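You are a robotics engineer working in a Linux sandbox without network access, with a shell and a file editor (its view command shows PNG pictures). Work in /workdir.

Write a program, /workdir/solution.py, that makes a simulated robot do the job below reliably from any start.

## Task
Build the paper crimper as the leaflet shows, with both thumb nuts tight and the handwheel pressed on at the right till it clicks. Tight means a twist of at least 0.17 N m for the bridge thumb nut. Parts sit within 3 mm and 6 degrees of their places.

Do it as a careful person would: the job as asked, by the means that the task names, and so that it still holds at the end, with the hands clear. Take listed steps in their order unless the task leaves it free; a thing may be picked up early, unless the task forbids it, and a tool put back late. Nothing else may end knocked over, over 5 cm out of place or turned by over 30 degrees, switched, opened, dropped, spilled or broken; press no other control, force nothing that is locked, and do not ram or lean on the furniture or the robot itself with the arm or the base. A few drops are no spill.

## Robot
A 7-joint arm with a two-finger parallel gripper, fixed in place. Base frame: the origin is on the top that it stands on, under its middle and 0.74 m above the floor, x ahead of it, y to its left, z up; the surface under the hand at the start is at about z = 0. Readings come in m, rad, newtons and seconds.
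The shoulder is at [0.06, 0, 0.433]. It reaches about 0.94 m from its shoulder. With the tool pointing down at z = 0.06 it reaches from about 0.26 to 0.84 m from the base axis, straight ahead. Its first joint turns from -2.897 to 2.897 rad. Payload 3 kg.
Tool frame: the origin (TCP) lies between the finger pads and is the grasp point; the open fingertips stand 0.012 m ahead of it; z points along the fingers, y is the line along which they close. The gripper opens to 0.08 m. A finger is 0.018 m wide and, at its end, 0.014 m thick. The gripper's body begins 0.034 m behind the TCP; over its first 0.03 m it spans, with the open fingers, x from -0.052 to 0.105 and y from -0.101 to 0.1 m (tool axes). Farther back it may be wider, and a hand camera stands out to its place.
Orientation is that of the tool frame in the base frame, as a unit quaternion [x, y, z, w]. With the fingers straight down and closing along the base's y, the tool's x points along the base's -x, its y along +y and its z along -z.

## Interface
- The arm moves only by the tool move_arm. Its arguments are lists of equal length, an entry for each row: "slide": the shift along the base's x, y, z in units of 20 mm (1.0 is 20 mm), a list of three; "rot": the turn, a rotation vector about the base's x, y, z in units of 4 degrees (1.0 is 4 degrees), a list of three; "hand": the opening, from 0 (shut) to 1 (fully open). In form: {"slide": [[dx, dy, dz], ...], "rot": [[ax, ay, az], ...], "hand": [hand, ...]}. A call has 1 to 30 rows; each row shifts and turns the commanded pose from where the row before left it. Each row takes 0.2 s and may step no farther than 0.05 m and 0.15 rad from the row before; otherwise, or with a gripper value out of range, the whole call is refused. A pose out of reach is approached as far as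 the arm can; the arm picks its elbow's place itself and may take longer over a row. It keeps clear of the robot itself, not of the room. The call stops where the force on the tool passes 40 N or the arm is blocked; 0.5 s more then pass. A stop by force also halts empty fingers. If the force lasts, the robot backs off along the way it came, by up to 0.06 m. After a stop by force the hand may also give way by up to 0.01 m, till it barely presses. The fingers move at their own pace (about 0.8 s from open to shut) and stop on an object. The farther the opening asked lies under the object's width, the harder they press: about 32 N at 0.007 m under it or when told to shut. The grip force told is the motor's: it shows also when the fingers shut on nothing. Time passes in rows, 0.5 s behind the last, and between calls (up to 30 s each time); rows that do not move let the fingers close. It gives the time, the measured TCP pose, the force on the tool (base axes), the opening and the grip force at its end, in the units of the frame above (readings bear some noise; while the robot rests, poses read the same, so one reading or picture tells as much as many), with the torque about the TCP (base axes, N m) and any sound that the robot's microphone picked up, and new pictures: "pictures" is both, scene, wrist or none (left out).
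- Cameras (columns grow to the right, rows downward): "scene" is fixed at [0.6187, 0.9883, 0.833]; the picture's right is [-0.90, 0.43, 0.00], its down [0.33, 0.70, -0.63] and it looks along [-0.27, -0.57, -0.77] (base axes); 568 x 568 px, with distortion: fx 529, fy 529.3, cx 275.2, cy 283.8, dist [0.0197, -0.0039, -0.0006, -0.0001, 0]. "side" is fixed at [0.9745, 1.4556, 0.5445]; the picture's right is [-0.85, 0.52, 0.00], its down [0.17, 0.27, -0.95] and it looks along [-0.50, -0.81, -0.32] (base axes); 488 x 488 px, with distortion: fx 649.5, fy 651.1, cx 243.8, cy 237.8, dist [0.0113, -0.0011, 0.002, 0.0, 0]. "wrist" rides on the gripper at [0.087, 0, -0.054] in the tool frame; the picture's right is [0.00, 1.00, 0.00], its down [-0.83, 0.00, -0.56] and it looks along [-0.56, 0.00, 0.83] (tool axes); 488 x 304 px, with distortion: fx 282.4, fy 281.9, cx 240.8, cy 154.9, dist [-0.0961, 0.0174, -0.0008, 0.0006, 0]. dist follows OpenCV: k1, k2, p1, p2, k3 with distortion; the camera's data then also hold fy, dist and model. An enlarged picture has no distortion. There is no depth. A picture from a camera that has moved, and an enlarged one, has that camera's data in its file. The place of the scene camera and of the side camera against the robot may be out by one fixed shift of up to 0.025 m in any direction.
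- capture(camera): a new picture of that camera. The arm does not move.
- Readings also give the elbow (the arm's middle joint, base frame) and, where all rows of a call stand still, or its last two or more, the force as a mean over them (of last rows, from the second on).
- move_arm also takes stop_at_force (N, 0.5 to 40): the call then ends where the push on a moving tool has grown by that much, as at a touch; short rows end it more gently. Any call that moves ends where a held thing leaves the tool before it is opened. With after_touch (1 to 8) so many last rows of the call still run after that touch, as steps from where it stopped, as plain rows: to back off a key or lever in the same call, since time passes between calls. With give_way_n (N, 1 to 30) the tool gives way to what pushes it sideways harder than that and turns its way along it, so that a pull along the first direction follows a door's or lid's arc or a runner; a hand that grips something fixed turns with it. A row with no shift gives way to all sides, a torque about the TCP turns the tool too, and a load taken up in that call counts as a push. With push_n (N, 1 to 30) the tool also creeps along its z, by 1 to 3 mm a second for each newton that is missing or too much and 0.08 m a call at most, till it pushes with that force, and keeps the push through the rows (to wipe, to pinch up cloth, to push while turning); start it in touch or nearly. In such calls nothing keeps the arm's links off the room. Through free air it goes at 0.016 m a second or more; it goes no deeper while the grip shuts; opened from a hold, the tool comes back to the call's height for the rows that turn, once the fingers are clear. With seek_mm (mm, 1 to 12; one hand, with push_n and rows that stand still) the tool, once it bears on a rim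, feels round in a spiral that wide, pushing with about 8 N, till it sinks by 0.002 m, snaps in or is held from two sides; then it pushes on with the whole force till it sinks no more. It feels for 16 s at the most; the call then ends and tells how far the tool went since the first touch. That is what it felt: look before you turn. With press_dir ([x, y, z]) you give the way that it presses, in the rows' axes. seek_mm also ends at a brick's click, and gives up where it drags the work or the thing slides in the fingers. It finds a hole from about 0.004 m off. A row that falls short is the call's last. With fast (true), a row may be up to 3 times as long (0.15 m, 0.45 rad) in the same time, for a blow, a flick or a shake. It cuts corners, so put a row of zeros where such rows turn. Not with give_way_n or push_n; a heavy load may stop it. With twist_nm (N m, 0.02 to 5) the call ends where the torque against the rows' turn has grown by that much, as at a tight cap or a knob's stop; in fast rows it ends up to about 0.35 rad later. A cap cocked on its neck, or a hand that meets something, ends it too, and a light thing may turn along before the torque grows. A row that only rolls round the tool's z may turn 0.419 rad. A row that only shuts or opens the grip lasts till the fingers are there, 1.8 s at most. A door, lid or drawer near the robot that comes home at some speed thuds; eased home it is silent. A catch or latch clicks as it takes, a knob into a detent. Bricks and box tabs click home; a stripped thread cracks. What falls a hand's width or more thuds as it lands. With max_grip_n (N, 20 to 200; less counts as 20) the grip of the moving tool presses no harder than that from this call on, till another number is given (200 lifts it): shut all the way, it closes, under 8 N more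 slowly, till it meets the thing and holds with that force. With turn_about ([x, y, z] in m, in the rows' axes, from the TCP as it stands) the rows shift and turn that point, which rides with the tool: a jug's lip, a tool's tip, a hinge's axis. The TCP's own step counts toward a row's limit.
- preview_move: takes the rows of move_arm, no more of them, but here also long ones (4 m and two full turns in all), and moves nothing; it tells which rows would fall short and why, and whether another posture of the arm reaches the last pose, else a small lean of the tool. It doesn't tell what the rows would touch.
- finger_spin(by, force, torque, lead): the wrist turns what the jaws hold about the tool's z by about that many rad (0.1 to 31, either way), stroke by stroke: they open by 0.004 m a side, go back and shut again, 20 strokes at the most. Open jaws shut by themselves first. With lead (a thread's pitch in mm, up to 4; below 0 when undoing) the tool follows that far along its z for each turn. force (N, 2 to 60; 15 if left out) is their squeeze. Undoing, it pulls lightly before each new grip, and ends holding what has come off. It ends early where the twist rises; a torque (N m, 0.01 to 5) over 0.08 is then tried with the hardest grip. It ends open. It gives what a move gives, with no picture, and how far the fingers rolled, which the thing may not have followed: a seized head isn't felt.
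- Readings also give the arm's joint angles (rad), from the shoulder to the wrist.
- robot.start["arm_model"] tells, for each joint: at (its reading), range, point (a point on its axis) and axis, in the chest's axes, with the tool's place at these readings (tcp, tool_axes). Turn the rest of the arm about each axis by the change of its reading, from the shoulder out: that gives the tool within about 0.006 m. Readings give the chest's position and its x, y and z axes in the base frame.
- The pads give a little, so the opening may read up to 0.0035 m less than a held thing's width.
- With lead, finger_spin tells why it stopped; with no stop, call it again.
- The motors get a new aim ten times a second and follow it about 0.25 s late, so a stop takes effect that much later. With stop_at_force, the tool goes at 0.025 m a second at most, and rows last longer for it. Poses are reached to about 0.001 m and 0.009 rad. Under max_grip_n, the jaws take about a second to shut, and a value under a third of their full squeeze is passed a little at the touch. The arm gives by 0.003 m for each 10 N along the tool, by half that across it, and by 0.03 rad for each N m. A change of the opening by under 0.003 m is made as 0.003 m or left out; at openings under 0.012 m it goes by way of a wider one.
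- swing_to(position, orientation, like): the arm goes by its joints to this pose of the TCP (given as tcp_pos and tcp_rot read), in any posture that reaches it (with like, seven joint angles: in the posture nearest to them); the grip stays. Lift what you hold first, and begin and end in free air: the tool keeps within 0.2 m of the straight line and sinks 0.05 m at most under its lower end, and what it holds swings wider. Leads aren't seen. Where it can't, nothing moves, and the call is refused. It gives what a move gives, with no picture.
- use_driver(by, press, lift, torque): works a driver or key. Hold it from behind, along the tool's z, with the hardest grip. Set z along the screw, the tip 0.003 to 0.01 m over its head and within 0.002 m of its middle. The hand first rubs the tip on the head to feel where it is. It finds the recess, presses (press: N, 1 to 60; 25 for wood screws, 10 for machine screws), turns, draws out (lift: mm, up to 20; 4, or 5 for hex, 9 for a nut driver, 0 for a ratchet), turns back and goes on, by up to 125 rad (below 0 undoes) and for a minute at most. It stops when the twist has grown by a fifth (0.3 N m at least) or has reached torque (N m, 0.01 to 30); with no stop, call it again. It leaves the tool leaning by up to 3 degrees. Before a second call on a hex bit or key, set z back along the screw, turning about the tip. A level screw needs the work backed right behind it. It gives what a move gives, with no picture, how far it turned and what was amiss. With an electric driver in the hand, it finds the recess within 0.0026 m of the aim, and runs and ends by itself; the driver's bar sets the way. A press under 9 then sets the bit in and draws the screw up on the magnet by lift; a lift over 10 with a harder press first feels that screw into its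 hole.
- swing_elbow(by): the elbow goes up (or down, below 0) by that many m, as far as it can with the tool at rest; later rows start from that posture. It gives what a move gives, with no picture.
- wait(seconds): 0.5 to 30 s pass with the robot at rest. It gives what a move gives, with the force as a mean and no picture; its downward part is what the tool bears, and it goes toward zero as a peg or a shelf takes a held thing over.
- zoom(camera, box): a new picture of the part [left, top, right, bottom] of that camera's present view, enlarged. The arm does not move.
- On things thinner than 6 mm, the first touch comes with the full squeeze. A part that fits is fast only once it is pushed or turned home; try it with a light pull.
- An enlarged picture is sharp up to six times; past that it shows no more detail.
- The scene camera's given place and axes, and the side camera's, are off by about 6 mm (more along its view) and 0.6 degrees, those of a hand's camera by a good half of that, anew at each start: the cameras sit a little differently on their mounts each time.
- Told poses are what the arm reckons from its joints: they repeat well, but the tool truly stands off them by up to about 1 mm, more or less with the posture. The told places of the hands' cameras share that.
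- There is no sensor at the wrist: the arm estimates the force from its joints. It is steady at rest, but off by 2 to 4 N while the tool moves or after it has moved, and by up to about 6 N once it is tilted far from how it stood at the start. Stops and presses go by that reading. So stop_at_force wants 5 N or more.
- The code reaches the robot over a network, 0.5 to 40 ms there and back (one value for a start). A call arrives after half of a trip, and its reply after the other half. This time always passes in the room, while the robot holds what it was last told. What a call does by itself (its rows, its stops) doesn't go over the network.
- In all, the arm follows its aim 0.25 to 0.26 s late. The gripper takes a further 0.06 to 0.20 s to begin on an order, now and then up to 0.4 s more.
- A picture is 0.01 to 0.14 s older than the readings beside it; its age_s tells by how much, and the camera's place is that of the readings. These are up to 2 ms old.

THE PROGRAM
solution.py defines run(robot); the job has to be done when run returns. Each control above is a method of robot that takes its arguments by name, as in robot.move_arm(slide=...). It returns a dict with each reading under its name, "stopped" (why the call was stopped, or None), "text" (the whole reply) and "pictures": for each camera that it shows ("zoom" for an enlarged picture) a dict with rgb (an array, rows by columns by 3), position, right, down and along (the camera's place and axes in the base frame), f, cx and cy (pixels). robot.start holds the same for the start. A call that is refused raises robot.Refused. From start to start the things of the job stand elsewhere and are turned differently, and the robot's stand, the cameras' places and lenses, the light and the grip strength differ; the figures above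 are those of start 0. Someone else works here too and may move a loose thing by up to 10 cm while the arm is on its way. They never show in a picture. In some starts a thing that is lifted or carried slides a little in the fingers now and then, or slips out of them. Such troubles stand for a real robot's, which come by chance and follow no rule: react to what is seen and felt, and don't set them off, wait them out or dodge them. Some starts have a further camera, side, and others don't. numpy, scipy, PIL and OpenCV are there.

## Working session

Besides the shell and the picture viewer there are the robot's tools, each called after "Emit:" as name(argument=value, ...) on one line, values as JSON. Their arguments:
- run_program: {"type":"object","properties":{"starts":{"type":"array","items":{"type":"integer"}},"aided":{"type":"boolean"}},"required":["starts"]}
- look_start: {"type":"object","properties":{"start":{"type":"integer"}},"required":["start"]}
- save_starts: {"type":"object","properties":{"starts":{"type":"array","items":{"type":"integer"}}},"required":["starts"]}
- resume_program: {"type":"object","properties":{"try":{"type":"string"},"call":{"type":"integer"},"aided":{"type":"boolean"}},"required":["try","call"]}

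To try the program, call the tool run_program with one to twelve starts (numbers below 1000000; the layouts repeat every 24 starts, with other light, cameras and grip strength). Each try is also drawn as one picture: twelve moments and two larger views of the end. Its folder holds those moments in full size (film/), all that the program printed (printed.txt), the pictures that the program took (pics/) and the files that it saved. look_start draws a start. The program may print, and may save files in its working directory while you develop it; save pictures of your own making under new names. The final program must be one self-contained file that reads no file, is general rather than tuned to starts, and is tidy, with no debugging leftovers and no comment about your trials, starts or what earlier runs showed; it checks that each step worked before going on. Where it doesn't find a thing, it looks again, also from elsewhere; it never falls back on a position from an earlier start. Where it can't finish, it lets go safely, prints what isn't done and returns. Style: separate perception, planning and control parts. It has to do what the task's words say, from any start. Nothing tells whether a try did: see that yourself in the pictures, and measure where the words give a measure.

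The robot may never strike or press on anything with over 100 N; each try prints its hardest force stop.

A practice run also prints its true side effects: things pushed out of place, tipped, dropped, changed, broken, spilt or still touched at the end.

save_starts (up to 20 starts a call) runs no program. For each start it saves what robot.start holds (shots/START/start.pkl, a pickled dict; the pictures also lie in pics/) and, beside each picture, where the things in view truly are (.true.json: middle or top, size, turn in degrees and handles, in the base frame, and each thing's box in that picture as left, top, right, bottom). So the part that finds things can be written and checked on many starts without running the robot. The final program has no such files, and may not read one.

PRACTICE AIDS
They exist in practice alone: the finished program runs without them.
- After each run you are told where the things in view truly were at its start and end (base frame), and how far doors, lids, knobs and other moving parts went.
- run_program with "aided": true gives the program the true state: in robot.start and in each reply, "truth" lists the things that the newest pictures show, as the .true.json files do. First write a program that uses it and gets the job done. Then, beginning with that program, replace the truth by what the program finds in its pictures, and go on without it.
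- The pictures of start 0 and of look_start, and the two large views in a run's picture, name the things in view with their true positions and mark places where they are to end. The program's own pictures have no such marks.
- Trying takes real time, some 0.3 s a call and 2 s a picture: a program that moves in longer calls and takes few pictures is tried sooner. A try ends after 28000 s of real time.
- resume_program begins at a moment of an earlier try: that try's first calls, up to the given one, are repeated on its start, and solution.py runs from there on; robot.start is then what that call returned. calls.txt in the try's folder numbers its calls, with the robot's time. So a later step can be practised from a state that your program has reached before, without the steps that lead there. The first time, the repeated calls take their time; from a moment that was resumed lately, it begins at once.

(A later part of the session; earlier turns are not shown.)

```bash
cd /workdir; cat src/g_control.py src/h_scout.py
```

```text
# ================================================================================================
# Control: the arm
# ================================================================================================

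class Arm:
    """Moves the arm and keeps its latest readings."""

    def __init__(self, robot):
        self.robot = robot
        self.asked = FULL_OPENING
        self.heard = ""           # the sounds since they were last forgotten
        self.read(robot.start)

    def read(self, reply):
        self.tool = pose(reply["tcp_pos"], Rotation.from_quat(reply["tcp_rot"]).as_rotvec())
        self.joints = np.array(reply["joint angles"])
        self.opening, self.squeeze = reply["gripper_width"], reply["grasp_force"]
        self.force = np.array(reply["ft_force"])
        self.stopped = reply["stopped"]
        self.heard += str(reply.get("heard") or "")

    def rows(self, steps):
        return {"slide": (steps[:, :3] / 0.02).tolist(),
                "rot": (steps[:, 3:] / np.radians(4)).tolist(),
                "hand": [self.asked / FULL_OPENING] * len(steps)}

    def steps_through(self, poses):
        poses = np.array([self.tool, *poses])
        return difference(poses[:-1], poses[1:])

    def move(self, steps, **options):
        """Makes these steps, a row for each. Tells whether nothing stopped it."""
        try:
            self.read(self.robot.move_arm(**self.rows(steps), pictures="none", **options))
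        except self.robot.Refused as refusal:
            raise Setback(f"a move was refused: {refusal}") from refusal
        return not self.stopped

    def can_reach(self, *poses):
        return "fall short" not in self.robot.preview_move(**self.rows(self.steps_through(poses)))["text"]

    def swing(self, tool, joints):
        """Goes by the joints to this pose and posture. Tells whether the robot agreed to."""
        orientation = Rotation.from_matrix(tool[:3, :3]).as_quat()
        try:
            self.read(self.robot.swing_to(position=tool[:3, 3].tolist(), like=joints.tolist(),
                                          orientation=orientation.tolist()))
        except self.robot.Refused:
            return False
        return True

    def follow(self, poses, **options):
        """Goes through these poses, a row for each. Tells whether nothing stopped it."""
        while poses:
            count = int(np.ceil(len(poses) / np.ceil(len(poses) / 27)))
            rows = (between(self.tool, poses[0], 0.049, 0.149) + poses[1:count])[:30]
            if not self.move(self.steps_through(rows), **options):
                return False
            poses = poses[count:]
        return True

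    def glide(self, *stations, step=0.012, **options):
        """Goes straight through these poses."""
        legs = zip((self.tool, *stations), stations)
        return self.follow([tool for leg in legs for tool in between(*leg, step, 0.06)], **options)

    def settle(self, goal):
        """Takes out what is left between the tool and a pose that it has come to."""
        distance, angle = apart(self.tool, goal)
        there = distance < 0.25 * MM and angle < 0.3
        return there or self.follow(between(self.tool, goal, 0.01, 0.05) + [goal])

    def spin(self, angle, twist):
        """Screws in what stands between the jaws. Tells whether it met this twist on the way."""
        lead = THREAD_PITCH / MM
        self.read(self.robot.finger_spin(by=angle, force=60, torque=twist, lead=lead))
        return "torque asked for" in str(self.stopped)

    def push(self, shift, **options):
        """Shifts the aim in small steps, whether or not the tool can follow."""
        count = int(np.linalg.norm(shift) / (1.5 * MM)) + 1
        return self.move(np.tile([*shift / count, 0, 0, 0], (count, 1)), **options)

    def seek(self, direction):
        """Feels round for an opening with what the tool holds, and lets it sink in gently."""
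        self.move(np.zeros((3, 6)), push_n=10, seek_mm=4, press_dir=direction.tolist())

    def grip(self, opening):
        self.asked = min(opening, FULL_OPENING)
        for _ in range(3):
            before = self.opening
            self.move(np.zeros((2, 6)))
            there = abs(self.opening - self.asked) < 1.5 * MM or not opening and self.squeeze > 20
            if there or abs(self.opening - before) < 0.5 * MM:
                break


class Pilot:
    """Takes the hand, and what it holds, along the planner's routes."""

    def __init__(self, arm, world, planner):
        self.arm, self.world, self.planner = arm, world, planner
        self.held = None          # the thing in the jaws, with its pose in the tool frame
        self.width = None         # how wide that thing is between the jaws

    def boxes(self):
        hand = hand_boxes(max(self.arm.opening, self.arm.asked))
        return hand if self.held is None else hand + self.held.kind.boxes.placed(self.held.pose)

    def check(self, arrived=True):
        """After a move: is the held part still there, and was the way free?"""
        if self.held is not None and ("left the tool" in str(self.arm.stopped)
                                      or self.arm.opening < self.width - 6 * MM):
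            name, self.held = self.held.kind.name, None
            self.world.stray = self.arm.tool[:3, 3]
            self.arm.grip(self.width + PLAY)
            raise Setback(f"the {name} has left the jaws")
        if not arrived:
            self.world.stray = self.arm.tool[:3, 3]
            self.planner.least_height = min(max(self.planner.least_height, self.arm.tool[2, 3]) + 0.06, 0.35)
            raise Setback("the arm has met something")

    def try_travel(self, goal):
        """Goes to this pose if there is a clear way, and tells whether there was."""
        route = self.planner.route(self.arm.joints, goal, self.boxes())
        if route is None:
            return False
        self.check(self.arm.follow(route.rise))
        for tool, joints in route.swings:
            before = self.arm.tool, self.arm.joints
            if not self.arm.swing(tool, joints):
                return False
            self.check()
            if self.arm.stopped:
                self.arm.swing(*before)
                self.check(arrived=False)
        if route.fall and not self.planner.has_room(self.arm.joints, route.fall):
            return False
        self.check(self.arm.follow(route.fall + route.fall[-1:]))
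        return apart(self.arm.tool, goal)[0] < 5 * MM

    def can_go_on(self, *poses):
        """Whether the arm can go through these poses, from the posture that it has come to."""
        return self.planner.has_room(self.arm.joints, poses) and self.arm.can_reach(*poses)

    def travel(self, *goals):
        """Goes to the first of these poses that it can get to."""
        if not any(map(self.try_travel, goals[:10])):
            self.rise()
            raise Setback("there is no clear way")

    def rise(self):
        """Takes the hand a little way up, out of a tight place."""
        self.arm.glide(shifted(self.arm.tool, UP * 0.03), stop_at_force=15)

    def retreat(self):
        """Draws the empty hand back along its fingers."""
        self.check(self.arm.glide(self.arm.tool @ pose((0, 0, -0.04))))


# ================================================================================================
# Looking: perception that moves the arm
# ================================================================================================

class Scout:
    """Brings the cameras to bear, and keeps what is known of the bench up to date."""

    def __init__(self, robot, pilot):
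        self.pilot, self.arm, self.world, self.planner = pilot, pilot.arm, pilot.world, pilot.planner
        self.eyes = Eyes(robot, self.arm.tool)

    def blockers(self, apart_from=None):
        tool, held = self.arm.tool, self.pilot.held
        blockers = self.world.blockers(apart_from)
        blockers += [(FINGER_BODY, tool @ finger) for finger in finger_poses(self.arm.opening)]
        if held not in (None, apart_from):
            blockers.append((held.kind.shape, tool @ held.pose))
        return blockers

    def close_up(self, points, margin):
        return self.eyes.close_up(self.arm.tool, points, margin)

    def park(self):
        """Takes the arm out of the scene camera's way, and clear of the work."""
        eye = self.eyes.lenses["scene"]["position"]
        self.pilot.travel(*self.planner.parking(self.arm.joints, np.array(eye)))

    def viewpoints(self, thing, distance):
        return self.planner.viewpoints(self.arm.joints, self.pilot.boxes(), self.eyes.mount, thing, distance)

    def circle(self, thing, distance, count):
        """Shows a thing to the wrist camera from up to count sides, with a pause at each."""
        visited = []
        for tool in self.viewpoints(thing, distance)[:50]:
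            fresh = len(visited) < count and all(apart(tool, other)[1] > 50 for other in visited)
            if fresh and self.pilot.try_travel(tool):
                visited.append(tool)
                yield tool

    # -- The cameras and the frame -----------------------------------------------------------------

    def prepare(self):
        """Finds the bench, the frame and the parts, and learns how the cameras really sit."""
        world = self.world
        if world.mat is not None:
            self.park()
        first = self.eyes.whole("scene")
        world.read_bench(first)
        self.spot_frame(first, 0.03)
        first_seen = world.frame.pose
        if not any(world.read_frame(self.eyes.whole("wrist"), spots_around(world.frame.middle, 0.13, FRAME), 3 * MM)
                   for _ in self.circle(world.frame, 0.32, 3)):
            raise Setback("the frame isn't found")
        self.calibrate_wrist()
        self.park()
        whole, sharp = self.calibrate_scene(first_seen)
        world.read_bench(whole)
        if world.leaflet is not None:
            self.measure_leaflet()
        world.read_all_parts(sharp)
        world.read_bare_places(sharp)

    def spot_frame(self, view, doubt):
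        if not self.world.read_frame(view, spots_on(self.world.mat, 0.12, search_step(FRAME)), doubt):
            raise Setback("the frame isn't seen")

    def confirm_frame(self):
        """Asks the scene camera whether the frame has been moved, and if so where to."""
        known = self.world.frame
        self.park()
        self.spot_frame(self.eyes.whole("scene"), 3 * MM)
        distance, angle = apart(known.pose, self.world.frame.pose)
        if distance < 6 * MM and angle < 4:
            self.world.frame = known

    def measure_frame(self):
        """Looks where the frame stands exactly, and tells whether that could be made out."""
        frame = self.world.frame
        view = self.close_up(frame.corners, 0)
        prior = stiffness((3, 3, 0.4), (0.15, 0.15, 1.5))
        found = refit_frame(view, frame.kind, frame.pose, prior, self.blockers(frame), 3 * MM + frame.doubt)
        seen = found.support > 0.45 and found.seen > 0.15
        if seen:
            frame.pose, frame.doubt = found.pose, 0.0
        return seen

    def measure_leaflet(self):
        """Looks where the leaflet stands exactly, so that the arm may work close to it."""
        leaflet = self.world.leaflet
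        facing = (leaflet.pose @ LEAFLET_FACE)[:3, 2]
        tools = [tool for tool in self.viewpoints(leaflet, 0.38)
                 if (tool @ self.eyes.mount)[:3, 2] @ facing < -0.7]
        for _ in itertools.islice(filter(self.pilot.try_travel, tools[:12]), 3):
            found = refit_leaflet(self.eyes.whole("wrist"), leaflet.pose)
            if found is not None:
                leaflet.pose, leaflet.doubt = found, 4 * MM
                return

    def calibrate_wrist(self):
        """Learns how the wrist camera really sits, from looks at the frame from several sides."""
        frame = self.world.frame
        choices = self.viewpoints(frame, 0.23)[:45]
        chosen = choices[:1]
        while 0 < len(chosen) < 6:
            chosen.append(max(choices, key=lambda tool: min(apart(tool, other)[1] for other in chosen)))
        rolls = self.planner.kinematics.solve(np.array(chosen))[0][:, 6]
        order = np.argsort(rolls * np.sign(rolls.mean() - self.arm.joints[6]))
        shots = [(self.close_up(frame.corners, 0.01), self.blockers(frame))
                 for index in order if self.pilot.try_travel(chosen[index])]
        correction, frame.pose = calibrate_on_frame(shots, frame.pose)
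        self.eyes.corrections["wrist"] = self.eyes.corrections["wrist"] @ correction
        frame.doubt = 0.0

    def scene_views(self):
        """The scene camera's picture, as it comes and sharpened over the mat."""
        whole = self.eyes.whole("scene")
        spots = np.insert(spots_on(self.world.mat, 0.06, 0.02), 2, 0.02, axis=1)
        return whole, self.eyes.mosaic("scene", whole, spots)

    def calibrate_scene(self, first_seen):
        """Learns how the scene camera really sits, from the frame and the mat. Gives its views."""
        whole, sharp = self.scene_views()
        free = stiffness((50, 50, 50), (2, 2, 2))
        frame, mat = catch_frame(sharp, first_seen, []), find_mat(whole)
        if frame.quality < 0.4 or mat is None:
            raise Setback("the frame isn't where it was")
        sightings = [(sharp, 0, frame), (whole, 1, fit([whole], MAT, mat, free, slack=0.02))]
        things = [(self.world.frame.pose, stiffness((0.5, 0.5, 0.5), (0.1, 0.1, 0.3))),
                  (mat, stiffness((100, 100, 0.3), (0.05, 0.05, 5)))]
        correction, _ = calibrate(sightings, things, stiffness((20, 20, 20), (0.7, 0.7, 0.7)), (1e-4, 1e-4))
        self.eyes.corrections["scene"] = self.eyes.corrections["scene"] @ correction
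        sharp.camera = whole.camera = whole.camera @ correction
        return whole, sharp

    # -- The parts -------------------------------------------------------------------------------

    def survey(self):
        self.park()
        sharp = self.scene_views()[1]
        self.world.read_all_parts(sharp)
        self.world.read_bare_places(sharp)

    def look_further(self, kind):
        """Looks for parts of a kind in ever more thorough ways, with a pause after each."""
        world, lost_at = self.world, self.world.stray
        if lost_at is None:
            yield
            lost_at = world.frame.middle if world.stray is None else world.stray
        self.survey()
        yield
        world.ruled_out.clear()
        places = carry(world.mat, grid(spread(0.44, 0.22), spread(0.18, 0.18), [0]))
        places = [world.frame.pose[:3, 3], *places]
        for place in sorted(places, key=lambda place: np.linalg.norm((place - lost_at)[:2])):
            on_frame = np.linalg.norm((place - world.frame.middle)[:2]) < 0.03
            target = world.frame if on_frame else Thing(kind, pose(place + 0.02 * UP))
            for _ in self.circle(target, 0.3, 3 if on_frame else 1):
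                view = self.eyes.whole("wrist")
                world.read_parts(view, kind, spots_around(place, 0.2, kind))
                if on_frame:
                    world.read_parts(view, kind, spots_around(place, 0.1, kind), MAT_TOP + FRAME_FLOOR)
                yield
        world.strikes.clear()
        yield

    def locate(self, kind):
        """Finds a part of this kind. Gives it, and a close view of it."""
        for _ in self.look_further(kind):
            for thing in self.world.leads(kind):
                view = self.inspect(thing)
                if view is not None:
                    return thing, view
        raise Setback(f"no {kind.name} is found")

    def inspect(self, thing):
        """Looks closely at a loose part. Gives the view, or None if the part isn't there."""
        kind, floors = thing.kind, self.world.floors(thing)
        for _ in self.circle(thing, max(0.17, 2.8 * kind.shape.radius), 2):
            view, blockers = self.close_up(thing.corners, 0.03), self.blockers(thing)
            found = identify(view, kind, thing.pose, floors, blockers)
            if found.convincing:
                thing.pose, thing.doubt = found.pose, 0.0
                return view
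        self.world.rule_out(thing)
        return None

    def review(self, thing, view):
        """Looks at an inspected part once more from where the hand is, and refines its pose."""
        kind, floors, blockers = thing.kind, self.world.floors(thing), self.blockers(thing)
        views = [view, self.close_up(thing.corners, 0.012)]
        found = refit_loose(views, kind, thing.pose, floors, blockers)
        found = best_of(kind, [found, *reversals(views, kind, found, floors, blockers)])
        if judge(views[1:], kind, found.pose, blockers).support < 0.4:
            self.world.strikes.append(thing)
            raise Setback(f"the {kind.name} isn't where it was")
        thing.pose = found.pose

    def measure_held(self):
        """Looks how the part sits in the jaws. Tells whether what shows of it could be made out."""
        held, tool = self.pilot.held, self.arm.tool
        view, blockers = self.close_up(carry(tool, held.corners), 8 * MM), self.blockers(held)
        if judge([view], held.kind, tool @ held.pose, blockers).seen < 0.35:
            return True
        found = refit_held(view, held.kind, tool, held.pose, blockers)
        if found.quality > 0.35:
            held.pose = inverse(tool) @ found.pose
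        return found.quality > 0.35

    def seat_gap(self, step):
        """Looks how far a step's part is from its seat: inf unless it is as good as set in.

        A part that sticks farther up counts as a loose one from then on."""
        world = self.world
        part = Thing(step.kind, world.frame.pose @ step.seat)
        allowed = (2.5 + step.short * (step.kind is NUT)) * MM
        stuck = []
        for _ in itertools.chain([None], self.circle(part, 0.17, 3)):
            view = self.close_up(part.corners, 0.015)
            found = refit_seated(view, step, world.frame.pose, self.blockers())
            if found.quality > SURE and found.seen > 0.25:
                distance, angle = step.kind.mismatch(found.pose, part.pose)
                if distance < allowed and angle < 5:
                    return distance
                stuck.append(Thing(step.kind, found.pose, 2.0))
        world.loose += [thing for thing in stuck[-1:] if not any(map(thing.overlaps, world.loose))]
        return np.inf
```

```bash
cd /workdir; cat src/e_world.py; cat src/a_geometry.py
```

```text
# ================================================================================================
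# Perception: the cameras, and what is known of the bench
# ================================================================================================

class Eyes:
    """The cameras, with what has been learnt of their mounts and colours."""

    def __init__(self, robot, tool):
        self.robot = robot
        self.lenses = robot.start["pictures"]
        self.corrections = {name: np.eye(4) for name in self.lenses}
        self.mat_colours = {}
        self.told_mount = inverse(tool) @ camera_pose(self.lenses["wrist"])

    @property
    def mount(self):
        """The wrist camera in the tool frame."""
        return self.told_mount @ self.corrections["wrist"]

    def whole(self, name):
        picture = self.robot.capture(camera=name)["pictures"][name]
        if name not in self.mat_colours:
            mask = blue_mask(picture["rgb"])
            if mask.sum() < 3000:
                raise Setback(f"the {name} camera doesn't see the mat")
            self.mat_colours[name] = np.median(logarithm(picture["rgb"])[mask], axis=0)
        return View.of(picture, self.corrections[name], self.mat_colours[name])

    def enlarged(self, name, corner, far_corner):
        size = np.array(self.lenses[name]["rgb"].shape[1::-1])
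        half = np.clip((far_corner - corner) / 2, size / 12, size / 2)
        middle = np.clip((corner + far_corner) / 2, half, size - half)
        box = [int(value) for value in (*(middle - half), *(middle + half))]
        picture = self.robot.zoom(camera=name, box=box)["pictures"]["zoom"]
        return View.of(picture, self.corrections[name], self.mat_colours[name])

    def close_up(self, tool, points, margin):
        """The wrist camera's picture of these points and a margin (in m) around them."""
        lens = self.lenses["wrist"]
        whole = View(lens["rgb"], tool @ self.mount, lens["f"], (lens["cx"], lens["cy"]), None)
        pixels, depths = whole.project(points)
        margins = margin * whole.focal / np.maximum(depths, 0.05)[:, None]
        return self.enlarged("wrist", *np.clip([(pixels - margins).min(0), (pixels + margins).max(0)],
                                               0, whole.size))

    def mosaic(self, name, whole, points):
        """A fixed camera's picture, sharpened by enlarged tiles wherever it shows the points."""
        side = 0.4 * whole.size[0]
        pixels = whole.project(points)[0]
        pixels = pixels[whole.shows(pixels, 0)]
        tiles = []
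        while len(pixels) > 0.01 * len(points) and len(tiles) < 8:
            starts = np.linspace(0, whole.size[0] - side, 13)
            corners = grid(starts, starts)
            inside = (np.abs(pixels - corners[:, None] - side / 2) < side / 2 - 3).all(2)
            best = (inside @ (1 / np.maximum(inside.sum(0), 1))).argmax()
            tiles.append(self.enlarged(name, corners[best], corners[best] + side))
            pixels = pixels[~inside[best]]
        return whole.sharpened(tiles) if tiles else whole


@dataclass(eq=False)
class Thing:
    kind: Kind
    pose: np.ndarray
    quality: float = 1.0      # how sure it is that the thing is there
    doubt: float = 0.0        # how far its place may be off

    @property
    def middle(self):
        return carry(self.pose, self.kind.shape.middle)

    @property
    def corners(self):
        return carry(self.pose, self.kind.shape.corners)

    def overlaps(self, other):
        mine, theirs = (thing.kind.boxes.placed(thing.pose) for thing in (self, other))
        return min(mine.distances(other.middle).min(), theirs.distances(self.middle).min()) < 2 * MM


class World:
    """Where the things on the bench are, as far as the cameras have shown it."""

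    def __init__(self):
        self.mat = self.leaflet = self.frame = None
        self.done = 0                 # how many of the steps are done
        self.loose = []
        self.ruled_out = []           # what a close look showed not to be there
        self.strikes = []             # things that the jaws didn't get, once for each time
        self.stray = None             # the place from which a part has gone, till it is looked for
        self.bare = np.zeros((0, 3))  # places on the mat, with the radius that is free around them

    def things(self, apart_from=None):
        return [thing for thing in (self.frame, self.leaflet, *self.loose)
                if thing not in (None, apart_from)]

    def blockers(self, apart_from=None):
        """What can hide things from a camera."""
        return [(PLINTH_BODY, np.eye(4)), (RAIL_BODY, self.mat),
                *[(thing.kind.shape, thing.pose) for thing in self.things(apart_from)]]

    def obstacles(self, apart_from=None):
        """What the hand has to keep clear of, beside the mat and the table."""
        boxes = PLINTH_BOXES + (RAIL_BOXES.grown(2 * MM) + SURROUNDINGS).placed(self.mat)
        if self.leaflet is None:
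            boxes += LEAFLET_STRIP.placed(self.mat)
        for thing in self.things(apart_from):
            boxes += thing.kind.boxes.grown(thing.doubt).placed(thing.pose)
        return boxes

    @contextmanager
    def without(self, things):
        """Leaves these loose things out for a while, to plan as if they were gone."""
        loose, self.loose = self.loose, [thing for thing in self.loose if thing not in things]
        try:
            yield
        finally:
            self.loose = loose

    def neighbours(self, thing, radius):
        """The other loose things near a thing, the nearest first."""
        distances = {other: np.linalg.norm(other.middle - thing.middle) for other in self.loose}
        return [other for other in sorted(self.loose, key=distances.get)
                if other is not thing and distances[other] < radius]

    def steps_left(self, kind):
        return [step for step in STEPS[self.done:] if step.kind is kind]

    def leads(self, kind):
        """Where things of this kind seem to be, the likeliest first. Two strikes put one out."""
        leads = [thing for thing in self.loose
                 if thing.kind is kind and sum(map(thing.overlaps, self.strikes)) < 2]
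        return sorted(leads, key=lambda thing: -thing.quality)

    def rule_out(self, thing):
        self.loose.remove(thing)
        self.ruled_out.append(thing)
        self.stray = thing.middle

    def note_step_done(self):
        self.strikes.clear()
        self.done += 1
        self.frame.kind = assembly(self.done)
        self.loose = [thing for thing in self.loose if self.steps_left(thing.kind)]

    def off_mat(self, place):
        return (np.abs(carry(inverse(self.mat), place)[:2]) - MAT_HALF).max()

    def floors(self, thing):
        """The heights on which a thing may rest where it is."""
        if self.frame.kind.boxes.placed(self.frame.pose).distances(thing.middle * (1, 1, 0.01)).min() < 0.01:
            return [MAT_TOP, MAT_TOP + FRAME_FLOOR]
        outside = self.off_mat(thing.middle)
        on_mat = sorted({MAT_TOP, MAT_TOP + thing.kind.stand})
        return [0.0] * int(outside > -0.012) + on_mat * int(outside < 0.012)

    def likelihood(self, kind, placing):
        """Parts are mostly on the mat, and mostly upright."""
        return ((1 - 0.3 * ramp(self.off_mat(placing[:3, 3]), 0.03, 0.12))
                * (1 - 0.15 * (kind.tilt(placing) > 25)))

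    def read_bench(self, view):
        """Finds the mat and the leaflet in a fixed camera's picture."""
        mat = find_mat(view)
        if mat is None:
            raise Setback("the mat isn't seen")
        leaflet = find_leaflet(view, mat)
        self.leaflet = None if leaflet is None else Thing(LEAFLET, leaflet, doubt=0.018)
        behind = np.zeros(3) if leaflet is None else leaflet[:3, 3]
        self.mat = mat if carry(inverse(mat), behind)[1] > 0 else mat @ HALF_TURN

    def read_frame(self, view, spots, doubt):
        """Searches a picture for the frame, and tells whether it is there."""
        kind = assembly(self.done)
        fits = [found for found in search(view, kind, spots, places=2) if found.support > 0.4]
        if fits:
            found = fits[0].pose
            place = view.ground(view.project(found[None, :3, 3])[0], MAT_TOP)[0]
            level = pose(place) @ turned(UP, heading(found[:3, 0]))
            self.frame = Thing(kind, level, doubt=doubt)
        return bool(fits)

    def read_parts(self, view, kind, spots, floor=MAT_TOP):
        """Searches a picture for loose parts of a kind."""
        wanted = len(self.steps_left(kind))
        fits = search(view, kind, spots, self.blockers(), wanted + 2, floor)
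        leads = [Thing(kind, found.pose, found.quality * self.likelihood(kind, found.pose), 3 * MM)
                 for found in fits]
        for lead in sorted(leads, key=lambda thing: -thing.quality):
            known = self.things() + [thing for thing in self.ruled_out if thing.kind is kind]
            enough = 0.3 if len(self.leads(kind)) < wanted else 0.7
            if lead.quality > enough and not any(map(lead.overlaps, known)):
                self.loose.append(lead)

    def read_all_parts(self, view):
        """Searches a fixed camera's picture anew for all the parts that are still wanted."""
        self.loose, self.stray = [], None
        for kind in filter(self.steps_left, PART_KINDS):
            self.read_parts(view, kind, spots_on(self.mat, 0.1, search_step(kind)))

    def read_bare_places(self, view):
        cell = 4 * MM
        local = grid(spread(MAT_HALF[0] + cell, cell), spread(MAT_HALF[1] + cell, cell), [MAT_TOP])
        points = carry(self.mat, local)
        blue = view.read(view.colours["blue"], view.project(points)[0]) > 0.3
        blue = blue.astype(np.uint8).reshape(len(np.unique(local[:, 0])), -1)
        room = cv2.distanceTransform(cv2.medianBlur(blue, 3), cv2.DIST_L2, 5).ravel() * cell
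        self.bare = np.column_stack([points[:, :2], room])[room > 0.02][::3]


"""Builds the paper crimper as its leaflet shows.

The program has six parts: geometry, models of the things, perception (model edges fitted to
pictures), planning (reach, clearance, grips and routes), control of the arm, and the job itself.
Poses are 4 x 4 matrices in metres; the models are written in millimetres.
"""
import itertools
from contextlib import contextmanager, suppress
from dataclasses import dataclass, field, replace
from functools import cache, cached_property
from typing import NamedTuple

import cv2
import numpy as np
from scipy.linalg import block_diag, eigvalsh
from scipy.spatial import ConvexHull
from scipy.spatial.transform import Rotation


class Setback(Exception):
    """Something went wrong that another attempt may mend."""


# ================================================================================================
# Geometry
# ================================================================================================

MM = 1e-3
AXIS_X, AXIS_Y, UP = np.eye(3)
SIDES = (1, -1)


def unit(vectors):
    return vectors / np.maximum(np.linalg.norm(vectors, axis=-1, keepdims=True), 1e-12)


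def pose(place=(0, 0, 0), turn=(0, 0, 0)):
    """The pose with this origin and this rotation vector."""
    matrix = np.eye(4)
    matrix[:3, :3] = cv2.Rodrigues(np.array(turn, float))[0]
    matrix[:3, 3] = place
    return matrix


def at_mm(x=0, y=0, z=0):
    return pose(np.array([x, y, z]) * MM)


def turned(axis, degrees):
    return pose(turn=np.asarray(axis) * np.radians(degrees))


def from_axes(place, x, y, z):
    matrix = pose(place)
    left, _, right = np.linalg.svd(np.column_stack([x, y, z]))
    matrix[:3, :3] = left @ right
    return matrix


def inverse(matrix):
    return np.linalg.inv(matrix)


def carry(matrix, points):
    return points @ matrix[:3, :3].T + matrix[:3, 3]


def shifted(matrix, shift):
    return pose(shift) @ matrix


def difference(start, end):
    """Shift and rotation vector, in the outer axes, from one pose (or many) to another."""
    rotation = end[..., :3, :3] @ np.swapaxes(start[..., :3, :3], -1, -2)
    shift = end[..., :3, 3] - start[..., :3, 3]
    return np.concatenate([shift, Rotation.from_matrix(rotation).as_rotvec()], axis=-1)


def nudged(matrix, change):
    """The pose after a shift and a turn about its own origin, as difference gives them."""
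    result = pose(turn=change[3:]) @ matrix
    result[:3, 3] = matrix[:3, 3] + change[:3]
    return result


def apart(first, second):
    """Distance in m and angle in degrees between two poses."""
    change = difference(first, second)
    return np.linalg.norm(change[:3]), np.degrees(np.linalg.norm(change[3:]))


def between(start, end, step, turn_step=0.12):
    """Poses along the straight way, without its start, no farther apart than the steps."""
    change = difference(start, end)
    count = max(np.linalg.norm(change[:3]) / step, np.linalg.norm(change[3:]) / turn_step, 1)
    count = int(np.ceil(count - 1e-6))
    return [nudged(start, change * k / count) for k in range(1, count + 1)]


def heading(vector):
    return np.degrees(np.arctan2(vector[1], vector[0]))


def grid(*ranges):
    return np.stack(np.meshgrid(*ranges, indexing="ij"), axis=-1).reshape(-1, len(ranges))


def spread(half, step):
    """Values from -half to half, a step apart, with zero among them."""
    count = int(half / step + 1e-6)
    return np.arange(-count, count + 1) * step


def ramp(values, low, high):
    return np.clip((values - low) / (high - low), 0, 1)


@dataclass
class Boxes:
    """Oriented boxes: what clearances are reckoned with."""
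    poses: np.ndarray
    halves: np.ndarray

    @staticmethod
    def of(*spans):
        """Boxes from (x0, x1, y0, y1, z0, z1) in mm."""
        spans = np.array(spans, float).reshape(-1, 3, 2) * MM
        return Boxes(np.array([pose(span.mean(1)) for span in spans]), np.ptp(spans, axis=2) / 2)

    def __add__(self, other):
        return Boxes(np.concatenate([self.poses, other.poses]),
                     np.concatenate([self.halves, other.halves]))

    def placed(self, matrix):
        return Boxes(matrix @ self.poses, self.halves)

    def grown(self, margin):
        return Boxes(self.poses, self.halves + margin)

    def lowest(self, carriers):
        """The height of the lowest corner, for each pose of what carries the boxes."""
        rows = (carriers[:, None] @ self.poses)[..., 2, :]
        return (rows[..., 3] - (np.abs(rows[..., :3]) * self.halves).sum(-1)).min(1)

    def distances(self, points):
        """How far each point is from each box."""
        axes = self.poses[:, :3, :3]
        local = np.tensordot(points, axes, (-1, 1)) - np.einsum("oi,oij->oj", self.poses[:, :3, 3], axes)
        return np.linalg.norm(np.maximum(np.abs(local) - self.halves, 0), axis=-1)

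    def gap(self, carriers, others, enough):
        """The clearance from other boxes, up to enough, for each pose of what carries these."""
        poses = carriers[:, None] @ self.poses
        rough = others.distances(poses[..., :3, 3]) - np.linalg.norm(self.halves, axis=1)[:, None]
        carrier, mine, theirs = np.nonzero(rough < enough)
        relative = inverse(others.poses)[theirs] @ poses[carrier, mine]
        gaps = np.full(len(carriers), enough)
        np.minimum.at(gaps, carrier, separation(relative, others.halves[theirs], self.halves[mine]))
        return gaps


def separation(relative, first, second):
    """The widest gap between pairs of boxes along their fifteen separating axes."""
    rotation, offset = relative[:, :3, :3], relative[:, :3, 3]
    size = np.abs(rotation)
    faces = np.abs(offset) - first - np.einsum("nij,nj->ni", size, second)
    backs = (np.abs(np.einsum("ni,nij->nj", offset, rotation)) - second
             - np.einsum("ni,nij->nj", first, size))
    a, b = [1, 2, 0], [2, 0, 1]
    edges = (np.abs(offset[:, b, None] * rotation[:, a] - offset[:, a, None] * rotation[:, b])
             - first[:, a, None] * size[:, b] - first[:, b, None] * size[:, a]
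             - second[:, None, a] * size[:, :, b] - second[:, None, b] * size[:, :, a])
    edges = np.where(size < 0.999, edges / np.sqrt(np.maximum(1 - size ** 2, 1e-6)), -1)
    return np.column_stack([faces, backs, edges.reshape(-1, 9)]).max(1, initial=-1)
```

```bash
cd /workdir; cat src/b_models.py
```

```text
# ================================================================================================
# Models: the things as unions of convex solids, each given by its corners in mm
# ================================================================================================

def stack(*levels):
    """A solid through level rectangles (z, x0, x1, y0, y1)."""
    return np.array([(x, y, z) for z, x0, x1, y0, y1 in levels
                     for x in (x0, x1) for y in (y0, y1)], float)


def cuboid(x0, x1, y0, y1, z0, z1):
    return stack((z0, x0, x1, y0, y1), (z1, x0, x1, y0, y1))


def prism_x(x0, x1, outline):
    return np.array([(x, y, z) for x in (x0, x1) for y, z in outline], float)


def prism_y(y0, y1, outline):
    return np.array([(x, y, z) for y in (y0, y1) for x, z in outline], float)


def lathe(profile, at=(0, 0, 0), along_x=False, count=24):
    """A solid of revolution through (height, radius) pairs."""
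    angles = np.arange(count) * 2 * np.pi / count
    circle = np.column_stack([np.cos(angles), np.sin(angles)]) * 2 / (1 + np.cos(np.pi / count))
    corners = np.concatenate([np.column_stack([radius * circle, np.full(count, height)])
                              for height, radius in profile])
    return np.roll(corners, int(along_x), axis=1) + at


def rounded(half_x, half_y, radius, z):
    """A level rectangle with round corners."""
    angles = np.radians(np.arange(0, 91, 22.5))
    corner = np.column_stack([half_x - radius * (1 - np.cos(angles)),
                              half_y - radius * (1 - np.sin(angles)), np.full(len(angles), z)])
    return np.concatenate([corner * (sx, sy, 1) for sx in SIDES for sy in SIDES])


def cushion(half_x, half_y, z0, z1, radius):
    """A slab with all its edges rounded."""
    angles = np.radians(np.arange(0, 91, 22.5))
    insets = zip(radius * (1 - np.cos(angles)), radius * (1 - np.sin(angles)))
    return np.concatenate([rounded(half_x - inset, half_y - inset, radius - inset + 0.01, z)
                           for inset, drop in insets for z in (z0 + drop, z1 - drop)])


class Body:
    """A union of convex solids that can hide points from a camera."""

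    def __init__(self, solids):
        self.hulls = [ConvexHull(solid * MM) for solid in solids]
        self.corners = np.concatenate([hull.points for hull in self.hulls])
        self.faces = [hull.equations[np.unique(hull.equations.round(5) + 0.0, axis=0,
                                               return_index=True)[1]] for hull in self.hulls]
        self.planes = np.concatenate(self.faces)
        self.firsts = np.cumsum([0] + [len(faces) for faces in self.faces[:-1]])
        self.middle = (self.corners.min(0) + self.corners.max(0)) / 2
        self.radius = np.linalg.norm(self.corners - self.middle, axis=1).max()

    def hides(self, points, eye):
        heights = points @ self.planes[:, :3].T + self.planes[:, 3] + 2e-5
        slopes = unit(eye - points) @ self.planes[:, :3].T
        slopes[np.abs(slopes) < 1e-9] = 1e-9
        crossings = -heights / slopes
        enters = np.maximum.reduceat(np.where(slopes < 0, crossings, -9), self.firsts, axis=1)
        leaves = np.minimum.reduceat(np.where(slopes > 0, crossings, 9), self.firsts, axis=1)
        reach = np.linalg.norm(eye - points, axis=1, keepdims=True)
        return ((leaves > enters) & (leaves > 2e-4) & (enters < reach)).any(1)

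    def within(self, points):
        """For each point and each solid, whether the point lies inside."""
        return np.stack([(points @ faces[:, :3].T + faces[:, 3]).max(1) < 0
                         for faces in self.faces], axis=1)


class Shape(Body):
    """A body with sample points on its edges and on marks (outlines drawn on its faces)."""

    def __init__(self, solids, marks=(), spacing=1.0):
        super().__init__(solids)
        edges = np.array([*self._creases(), *self._outlines(marks)])
        starts, spans = edges[:, :3], edges[:, 3:6] - edges[:, :3]
        lengths = np.linalg.norm(spans, axis=1) / (spacing * MM)
        sums = np.concatenate([[0], np.cumsum(lengths)])
        stations = np.arange(0.5, sums[-1])
        edge = np.searchsorted(sums, stations) - 1
        points = starts[edge] + spans[edge] * ((stations - sums[edge]) / lengths[edge])[:, None]
        tangents, owners = unit(spans[edge]), edges[edge, 13].astype(int)
        normals = edges[edge, 6:12].reshape(-1, 2, 3)
        keep = (owners < 0) | self._outer(points, tangents, normals[:, 0], owners)
        self.points, self.tangents, self.normals = points[keep], tangents[keep], normals[keep]
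        self.smooth, self.drawn = edges[edge, 12][keep] > 0, owners[keep] < 0
        lattice = grid(*np.linspace(self.corners.min(0), self.corners.max(0), 12).T[:, 1:-1])
        inner = lattice[self.within(lattice).any(1)]
        self.filling = inner[np.linspace(0, len(inner) - 1, 37).astype(int)]

    def _creases(self):
        for owner, hull in enumerate(self.hulls):
            normals = hull.equations[:, :3]
            for face, (corners, neighbours) in enumerate(zip(hull.simplices, hull.neighbors)):
                for opposite, other in enumerate(neighbours):
                    bend = normals[face] @ normals[other]
                    if other > face and bend < 0.99999:
                        start, end = hull.points[np.delete(corners, opposite)]
                        smooth = bend > 0.91 and len(hull.points) > 20
                        yield *start, *end, *normals[face], *normals[other], smooth, owner

    @staticmethod
    def _outlines(marks):
        for mark in marks:
            for start, end in zip(mark * MM, np.roll(mark, 1, axis=0) * MM):
                yield *start, *end, *UP, *UP, False, -1

    def _outer(self, points, tangents, normals, owners):
        """Which samples lie on an edge of the union, rather than on a seam between solids."""
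        across = np.cross(tangents, normals)
        around = np.array([self.within(points + 1e-4 * (np.cos(a) * normals + np.sin(a) * across))
                           for a in (np.arange(16) + 0.5) * np.pi / 8])
        filled = around.any(2).mean(0)
        own = around[:, np.arange(len(owners)), owners].mean(0)
        return (filled == own) | (filled < 0.45) | ((filled > 0.6) & (filled < 0.9))

    def visible(self, eye):
        """The samples that show as edges from this place."""
        facing = np.einsum("ni,nki->nk", eye - self.points, self.normals)
        showing = np.where(self.smooth, facing.prod(1) < 0, (facing > 0).any(1) | self.drawn)
        index = np.flatnonzero(showing)
        return index[~self.hides(self.points[index], eye)]


@dataclass(eq=False)
class Kind:
    """A sort of thing: how it looks, lies and is gripped."""
    name: str
    colour: str
    shape: Shape
    boxes: Boxes
    rests: list                                   # its own directions that can point up
    twins: list = field(default_factory=list)     # turns that leave it looking the same
    spindle: np.ndarray = None                    # its axis, where it is round
    stand: float = 0.0                            # the height of its stand on the mat
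    widths: dict = field(default_factory=dict)    # mm across, by the axis that the jaws close along
    waist: tuple = (0, 0, 0)                      # mm, where it is best gripped

    def depth(self, up):
        """How far it reaches below its origin with this direction of its own pointing up."""
        return -(self.shape.corners @ up).min()

    def foot(self, placing):
        """The height of its lowest point."""
        return placing[2, 3] - self.depth(placing[2, :3])

    def alike(self, placing):
        return [placing] + [placing @ twin for twin in self.twins]

    def nearest(self, placing, reference):
        """Of the poses in which it looks as in this one, the one turned least from a reference."""
        twins = self.alike(placing)
        if self.spindle is not None:
            spins = [difference(twin, reference)[3:] @ twin[:3, :3] @ self.spindle for twin in twins]
            twins = [twin @ pose(turn=self.spindle * spin) for twin, spin in zip(twins, spins)]
        return min(twins, key=lambda twin: apart(twin, reference)[1])

    def tilt(self, placing):
        """By how many degrees it is tilted from the way that it stands in the crimper."""
        if self.spindle is not None:
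            rise = np.clip(placing[2, :3] @ self.spindle, -1, 1)
            return abs(np.degrees(np.arcsin(rise)) - 90 * self.spindle[2])
        return np.degrees(np.arccos(np.clip(max(twin[2, 2] for twin in self.alike(placing)), -1, 1)))

    def mismatch(self, first, second):
        """By how many m and degrees two poses of it differ, as far as that shows."""
        distance = np.linalg.norm(carry(first, self.shape.middle) - carry(second, self.shape.middle))
        turns = [first[:3, :3].T @ other[:3, :3] for other in self.alike(second)]
        cosine = max((np.trace(turn) - 1) / 2 if self.spindle is None
                     else self.spindle @ turn @ self.spindle for turn in turns)
        return distance, np.degrees(np.arccos(np.clip(cosine, -1, 1)))

    def matches(self, first, second):
        distance, angle = self.mismatch(first, second)
        return distance < 2.5 * MM and angle < 7


ROLLER_Y = 17.5       # mm from the frame's middle to the line of the rollers
POST_X = 51.0
STUD_Y = 19.0
SOCKET_Y = -32.5
THREAD_PITCH = 1.0 * MM
FRAME_FLOOR = 16.1 * MM
MAT_TOP = 6 * MM
MAT_HALF = np.array([0.38, 0.16])
HALF_TURN = turned(UP, 180)


def fork(x0, x1, half, floor, mouth, top, flare, y=0.0):
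    """The two prongs beside a slot that takes a roller's shaft."""
    outline = [(5.3, floor), (half, floor), (half, top), (flare, top), (5.3, mouth)]
    return [prism_x(x0, x1, [(y + side * d, z) for d, z in outline]) for side in SIDES]


def frame_kind():
    y, k = ROLLER_Y, SOCKET_Y
    solids = [cushion(75, 67.5, 2.4, 16.1, 3.8), cuboid(-20, 20, k - 13, k + 13, 16.1, 43.8)]
    spans = [(-75, 75, -67.5, 67.5, 0, 16.1), (-20, 20, k - 13, k + 13, 16, 59.6)]
    for s in SIDES:
        solids.append(cuboid(s * 43.1, s * 58.8, y - 25.9, y + 25.9, 16.1, 44.7))
        solids += fork(s * 43.1, s * 58.8, 25.9, 44.7, 52.6, 55.4, 7.7, y)
        spans.append((s * 43.1, s * 58.8, y - 26, y + 26, 16, 55.4))
        for t in SIDES:
            solids.append(stack(*[(z, s * (46.5 + dx), s * (55.4 - dx), y + t * inner, y + t * 25.9)
                                  for z, dx, inner in [(55.4, 0, 10.3), (97.9, 0, 10.3),
                                                       (100, 1.05, 12.2)]]))
            spans.append((s * 46.5, s * 55.5, y + t * 10.3, y + t * 26, 55, 100))
        solids.append(lathe([(100, 3), (114.4, 3), (116, 2)], (s * POST_X, y + s * STUD_Y, 0)))
        spans.append((s * 48, s * 54, y + s * 16, y + s * 22, 100, 116))
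        solids.append(prism_y(k - 13, k + 13, [(s * x, z) for x, z in [
            (12.5, 43.8), (20, 43.8), (20, 59.6), (13.6, 59.6), (12.5, 58.2)]]))
        solids.append(prism_x(-12.5, 12.5, [(k + s * d, z) for d, z in [
            (5.45, 43.8), (13, 43.8), (13, 59.6), (6.55, 59.6), (5.45, 58.2)]]))
    return Kind("frame", "red", Shape(solids, spacing=2.5), Boxes.of(*spans), [UP])


def roller_kind(name, colour, right_end, twins):
    """A fluted roller along x with the given profiles of shaft at its right end."""
    profiles = [[(-41.8, 13.7), (41.8, 13.7)], [(-62, 4.4), (-61.4, 4.95), (-41.8, 4.95)], *right_end]
    shape = Shape([lathe(profile, along_x=True) for profile in profiles], spacing=1.2)
    boxes = Boxes.of((-42, 42, -14, 14, -14, 14), (-62, right_end[-1][-1][0], -5, 5, -5, 5))
    return Kind(name, colour, shape, boxes, [UP], twins, AXIS_X, 4 * MM, {1: 28})


def bearing_kind():
    solids = []
    for x0, x1, half in [(-4.95, 4.95, 9.95), (4.95, 8, 14), (-8, -4.95, 14)]:
        solids += [cuboid(x0, x1, -half, half, 0, 17.4), *fork(x0, x1, half, 17.4, 25.9, 28, 7.2)]
    return Kind("white bearing block", "bright", Shape(solids, spacing=0.8),
                Boxes.of((-8, 8, -14, 14, 0, 28)), [UP, AXIS_X, AXIS_Y, -UP], [HALF_TURN],
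                widths={0: 16, 1: 28}, waist=(0, 0, 14))


def pressure_kind():
    solids = [cuboid(-5, 5, -9.9, 9.9, 0, 16)] + [cuboid(5 * s, 8 * s, -14, 14, 0, 16) for s in SIDES]
    flips = [at_mm(z=16) @ turned(axis, 180) for axis in (AXIS_X, AXIS_Y)]
    return Kind("black pressure block", "black", Shape(solids, spacing=0.7),
                Boxes.of((-8, 8, -14, 14, 0, 16)), [UP, AXIS_X, AXIS_Y], [HALF_TURN, *flips],
                widths={0: 16, 1: 28}, waist=(0, 0, 8))


def bridge_kind():
    plate = np.concatenate([rounded(66, 27, 6.8, z) for z in (0, 7)])
    holes = [lathe([(z, 3)], (s * POST_X, s * STUD_Y, 0)) for s in SIDES for z in (0, 7)]
    return Kind("silver bridge", "bright", Shape([plate], holes, spacing=1.2),
                Boxes.of((-66, 66, -27, 27, 0, 7)), [UP, -UP], [HALF_TURN], stand=7.5 * MM,
                widths={1: 54}, waist=(0, 0, 3.5))


def nut_kind():
    solids = [lathe([(2.4, 11.95), (12, 11.55)]), lathe([(0, 7), (2.4, 7)])]
    shape = Shape(solids, [lathe([(z, 3.2)]) for z in (0, 12)], spacing=0.7)
    return Kind("thumb nut", "gold", shape, Boxes.of((-12, 12, -12, 12, 0, 12)), [UP, AXIS_X, -UP],
                [], UP, widths={1: 24.5}, waist=(0, 0, 7))


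def feed_kind():
    solids = [cuboid(-28, 28, -30, 30, 15.5, 19.3), cuboid(-12, 12, -5, 5, 0, 15.5)]
    solids += [cuboid(25 * s, 28 * s, -30, 30, 19.3, 25) for s in SIDES]
    boxes = Boxes.of((-28, 28, -30, 30, 15.5, 25), (-12, 12, -5, 5, 0, 15.5))
    lines = [stack((19.3, x - 0.3, x + 0.3, -27.5, 27.5))[[0, 1, 3, 2]] for x in (-19.05, 0, 19.05)]
    tipped = unit(np.array([0, 15.5, 25]))
    return Kind("feed plate", "black", Shape(solids, lines, 1.2), boxes, [UP, tipped, -UP],
                [HALF_TURN], widths={0: 56, 1: 60}, waist=(0, 0, 20))


def wheel_kind():
    disc = lathe([(-4, 23), (-2, 24.7), (10, 24.7), (12, 23)], along_x=True)
    hub = lathe([(-12, 10), (-4, 10)], along_x=True)
    shape = Shape([disc, hub], [lathe([(-12, 4.2)], along_x=True)])
    boxes = Boxes.of((-4, 12, -25, 25, -25, 25), (-12, -4, -10, 10, -10, 10))
    return Kind("handwheel", "black", shape, boxes, [UP, -AXIS_X, AXIS_X], [], AXIS_X, 3 * MM,
                {1: 50}, (4, 0, 0))


FRAME = frame_kind()
DRIVE_ROLLER = roller_kind("silver drive roller", "bright",
                           [[(41.8, 4.95), (66, 4.95)], [(66, 4), (75, 4), (78, 3)]], [])
TOP_ROLLER = roller_kind("gold top roller", "gold", [[(41.8, 4.95), (61.4, 4.95), (62, 4.4)]],
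                         [HALF_TURN])
BEARING = bearing_kind()
PRESSURE = pressure_kind()
BRIDGE = bridge_kind()
NUT = nut_kind()
FEED_PLATE = feed_kind()
WHEEL = wheel_kind()
PART_KINDS = [BRIDGE, DRIVE_ROLLER, TOP_ROLLER, FEED_PLATE, WHEEL, NUT, BEARING, PRESSURE]

# The mat, with the leaflet on its +y side, the rails on it, and the tub and two walls around it.
MAT_SPAN = (-380, 380, -160, 160, 0, 6)
MAT = Kind("mat", "blue", Shape([cuboid(*MAT_SPAN)], spacing=8), Boxes.of(MAT_SPAN), [UP])
RAIL_SPANS = [(150, 188, y - 2.5, y + 2.5, 6, 22) for y in (-88, -66)]
RAIL_BOXES = Boxes.of(*RAIL_SPANS)
RAIL_BODY = Body([cuboid(*span) for span in RAIL_SPANS])
SURROUNDINGS = Boxes.of((465, 800, 80, 500, 0, 200), (-1200, -665, -1500, 1500, 0, 1500),
                        (-1200, 1500, 560, 1200, 0, 1500))
LEAFLET_STRIP = Boxes.of((-320, 320, 210, 560, 0, 270))     # kept clear of while it isn't found

# The leaflet leans back from its lower edge. It is found by the red patches of its drawings,
# and measured by the lines that are ruled between them.
LEAFLET_FACE = at_mm(0, -95, 2) @ turned(AXIS_X, 60)
LEAFLET_PATCHES = MM * np.array([
    (-150, 207), (-46, 203), (55, 201), (156, 201), (-148, 112), (-47, 111), (54, 111),
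    (150, 104), (-186, 22), (-19, 30), (96, 25), (148, 25)])
LEAFLET_LINES = MM * np.concatenate([grid(spread(200, 8), (8, 95.5, 183, 270.5), [0]),
                                     grid(spread(202, 101), range(100, 270, 5), [0]),
                                     grid((-202, -101, 50.5, 202), range(12, 92, 5), [0])])
LEAFLET = Kind("leaflet", "bright", Shape([prism_x(-210, 210, [(-96, 0), (58, 265), (97, 0)])], spacing=9),
               Boxes.of((-210, 210, 0, 305, -60, 0)).placed(LEAFLET_FACE)
               + Boxes.of((-210, 210, 55, 97, 0, 265)), [UP])

# The robot's own plinth, column and post, in the base frame.
PLINTH_SPANS = [(-150, 150, -125, 215, 68, 102), (-100, 125, -75, 75, 0, 330),
                (-210, -100, 120, 220, 100, 1200)]
PLINTH_BOXES = Boxes.of(*PLINTH_SPANS)
PLINTH_BODY = Body([cuboid(*span) for span in PLINTH_SPANS])

# The hand, in the tool frame. A finger is given as it stands with the jaws shut.
FULL_OPENING = 0.08
PLAY = 10 * MM        # how much wider than a thing the jaws open
POINTING_DOWN = turned(AXIS_Y, 180)
FINGERTIP = 12 * MM
PAD_HALF = 9 * MM
FINGER_BODY = Body([stack((11, -9.5, 9.5, 0.1, 14.5), (-8, -10, 10, 0.1, 16),
                          (-24, -12, 12, 0.1, 27), (-36, -12, 12, 0.1, 27))])
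FINGER_BOXES = Boxes.of((-9, 9, 0, 14, -8, 12), (-10, 10, 0, 21, -18, -8),
                        (-10.5, 10.5, 0, 26, -34, -18))
PALM_BOXES = (Boxes.of((-22, 22, -102, 102, -52, -34), (-27, 27, -102, 102, -78, -52),
                       (-32, 32, -102, 102, -105, -78), (-52, -20, -17, 17, -88, -48),
                       (-44, 44, -48, 96, -210, -105), (-52, 52, -52, 52, -290, -170))
              + Boxes.of((-28, 28, -6, 6, -6, 6)).placed(at_mm(56, 0, -83.5) @ turned(AXIS_Y, -25.6))
              + Boxes.of((-14, 14, -14, 14, -14, 14)).placed(at_mm(94, 0, -66) @ turned(AXIS_Y, -34)))


def finger_poses(opening):
    return [side @ pose((0, opening / 2, 0)) for side in (np.eye(4), HALF_TURN)]


def hand_boxes(opening):
    first, second = finger_poses(min(opening, FULL_OPENING))
    return PALM_BOXES + FINGER_BOXES.placed(first) + FINGER_BOXES.placed(second)


@dataclass(eq=False)
class Step:
    """One picture of the leaflet: a part, its seat in the frame and its way there."""
    kind: Kind
    seat: np.ndarray
    way: list                 # mm from the seat, in the frame's axes: where the part halts
    short: float = 0.3        # mm short of the seat at which the part is set in

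    @property
    def outward(self):
        return unit(self.way[-1])

    def stations(self, seat):
        """The poses on the way, then the one in which the part is set in."""
        return [at_mm(*offset) @ seat for offset in (*self.way, self.outward * self.short)]


def from_above(*heights):
    return np.outer(heights, UP)


STEPS = [
    Step(DRIVE_ROLLER, at_mm(0, ROLLER_Y, 49.65), from_above(85, 23)),
    *[Step(BEARING, at_mm(s * POST_X, ROLLER_Y, 55.4), from_above(75, 49), 1.5) for s in SIDES],
    Step(TOP_ROLLER, at_mm(0, ROLLER_Y, 77.7), from_above(58, 23)),
    *[Step(PRESSURE, at_mm(s * POST_X, ROLLER_Y, 83.4), from_above(46, 21), 2.5) for s in SIDES],
    Step(BRIDGE, at_mm(0, ROLLER_Y, 100), from_above(38, 20)),
    *[Step(NUT, at_mm(s * POST_X, ROLLER_Y + s * STUD_Y, 107), from_above(32, 13), 6)
      for s in SIDES],
    Step(FEED_PLATE, at_mm(0, SOCKET_Y, 43.9), np.array([(0, -12, 62), (0, -12, 22), (0, 0, 22)])),
    Step(WHEEL, at_mm(78, ROLLER_Y, 49.65), np.array([(30, 0, 100), (30, 0, 0), (17, 0, 0)]), 0),
]


@cache
def assembly(count):
    """The frame with the parts of the first steps in it, as one kind of thing."""
    solids, boxes = [hull.points / MM for hull in FRAME.shape.hulls], FRAME.boxes
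    for step in STEPS[:count]:
        solids += [carry(step.seat, hull.points) / MM for hull in step.kind.shape.hulls]
        boxes += step.kind.boxes.placed(step.seat)
    return replace(FRAME, shape=Shape(solids, spacing=2.5), boxes=boxes)
```

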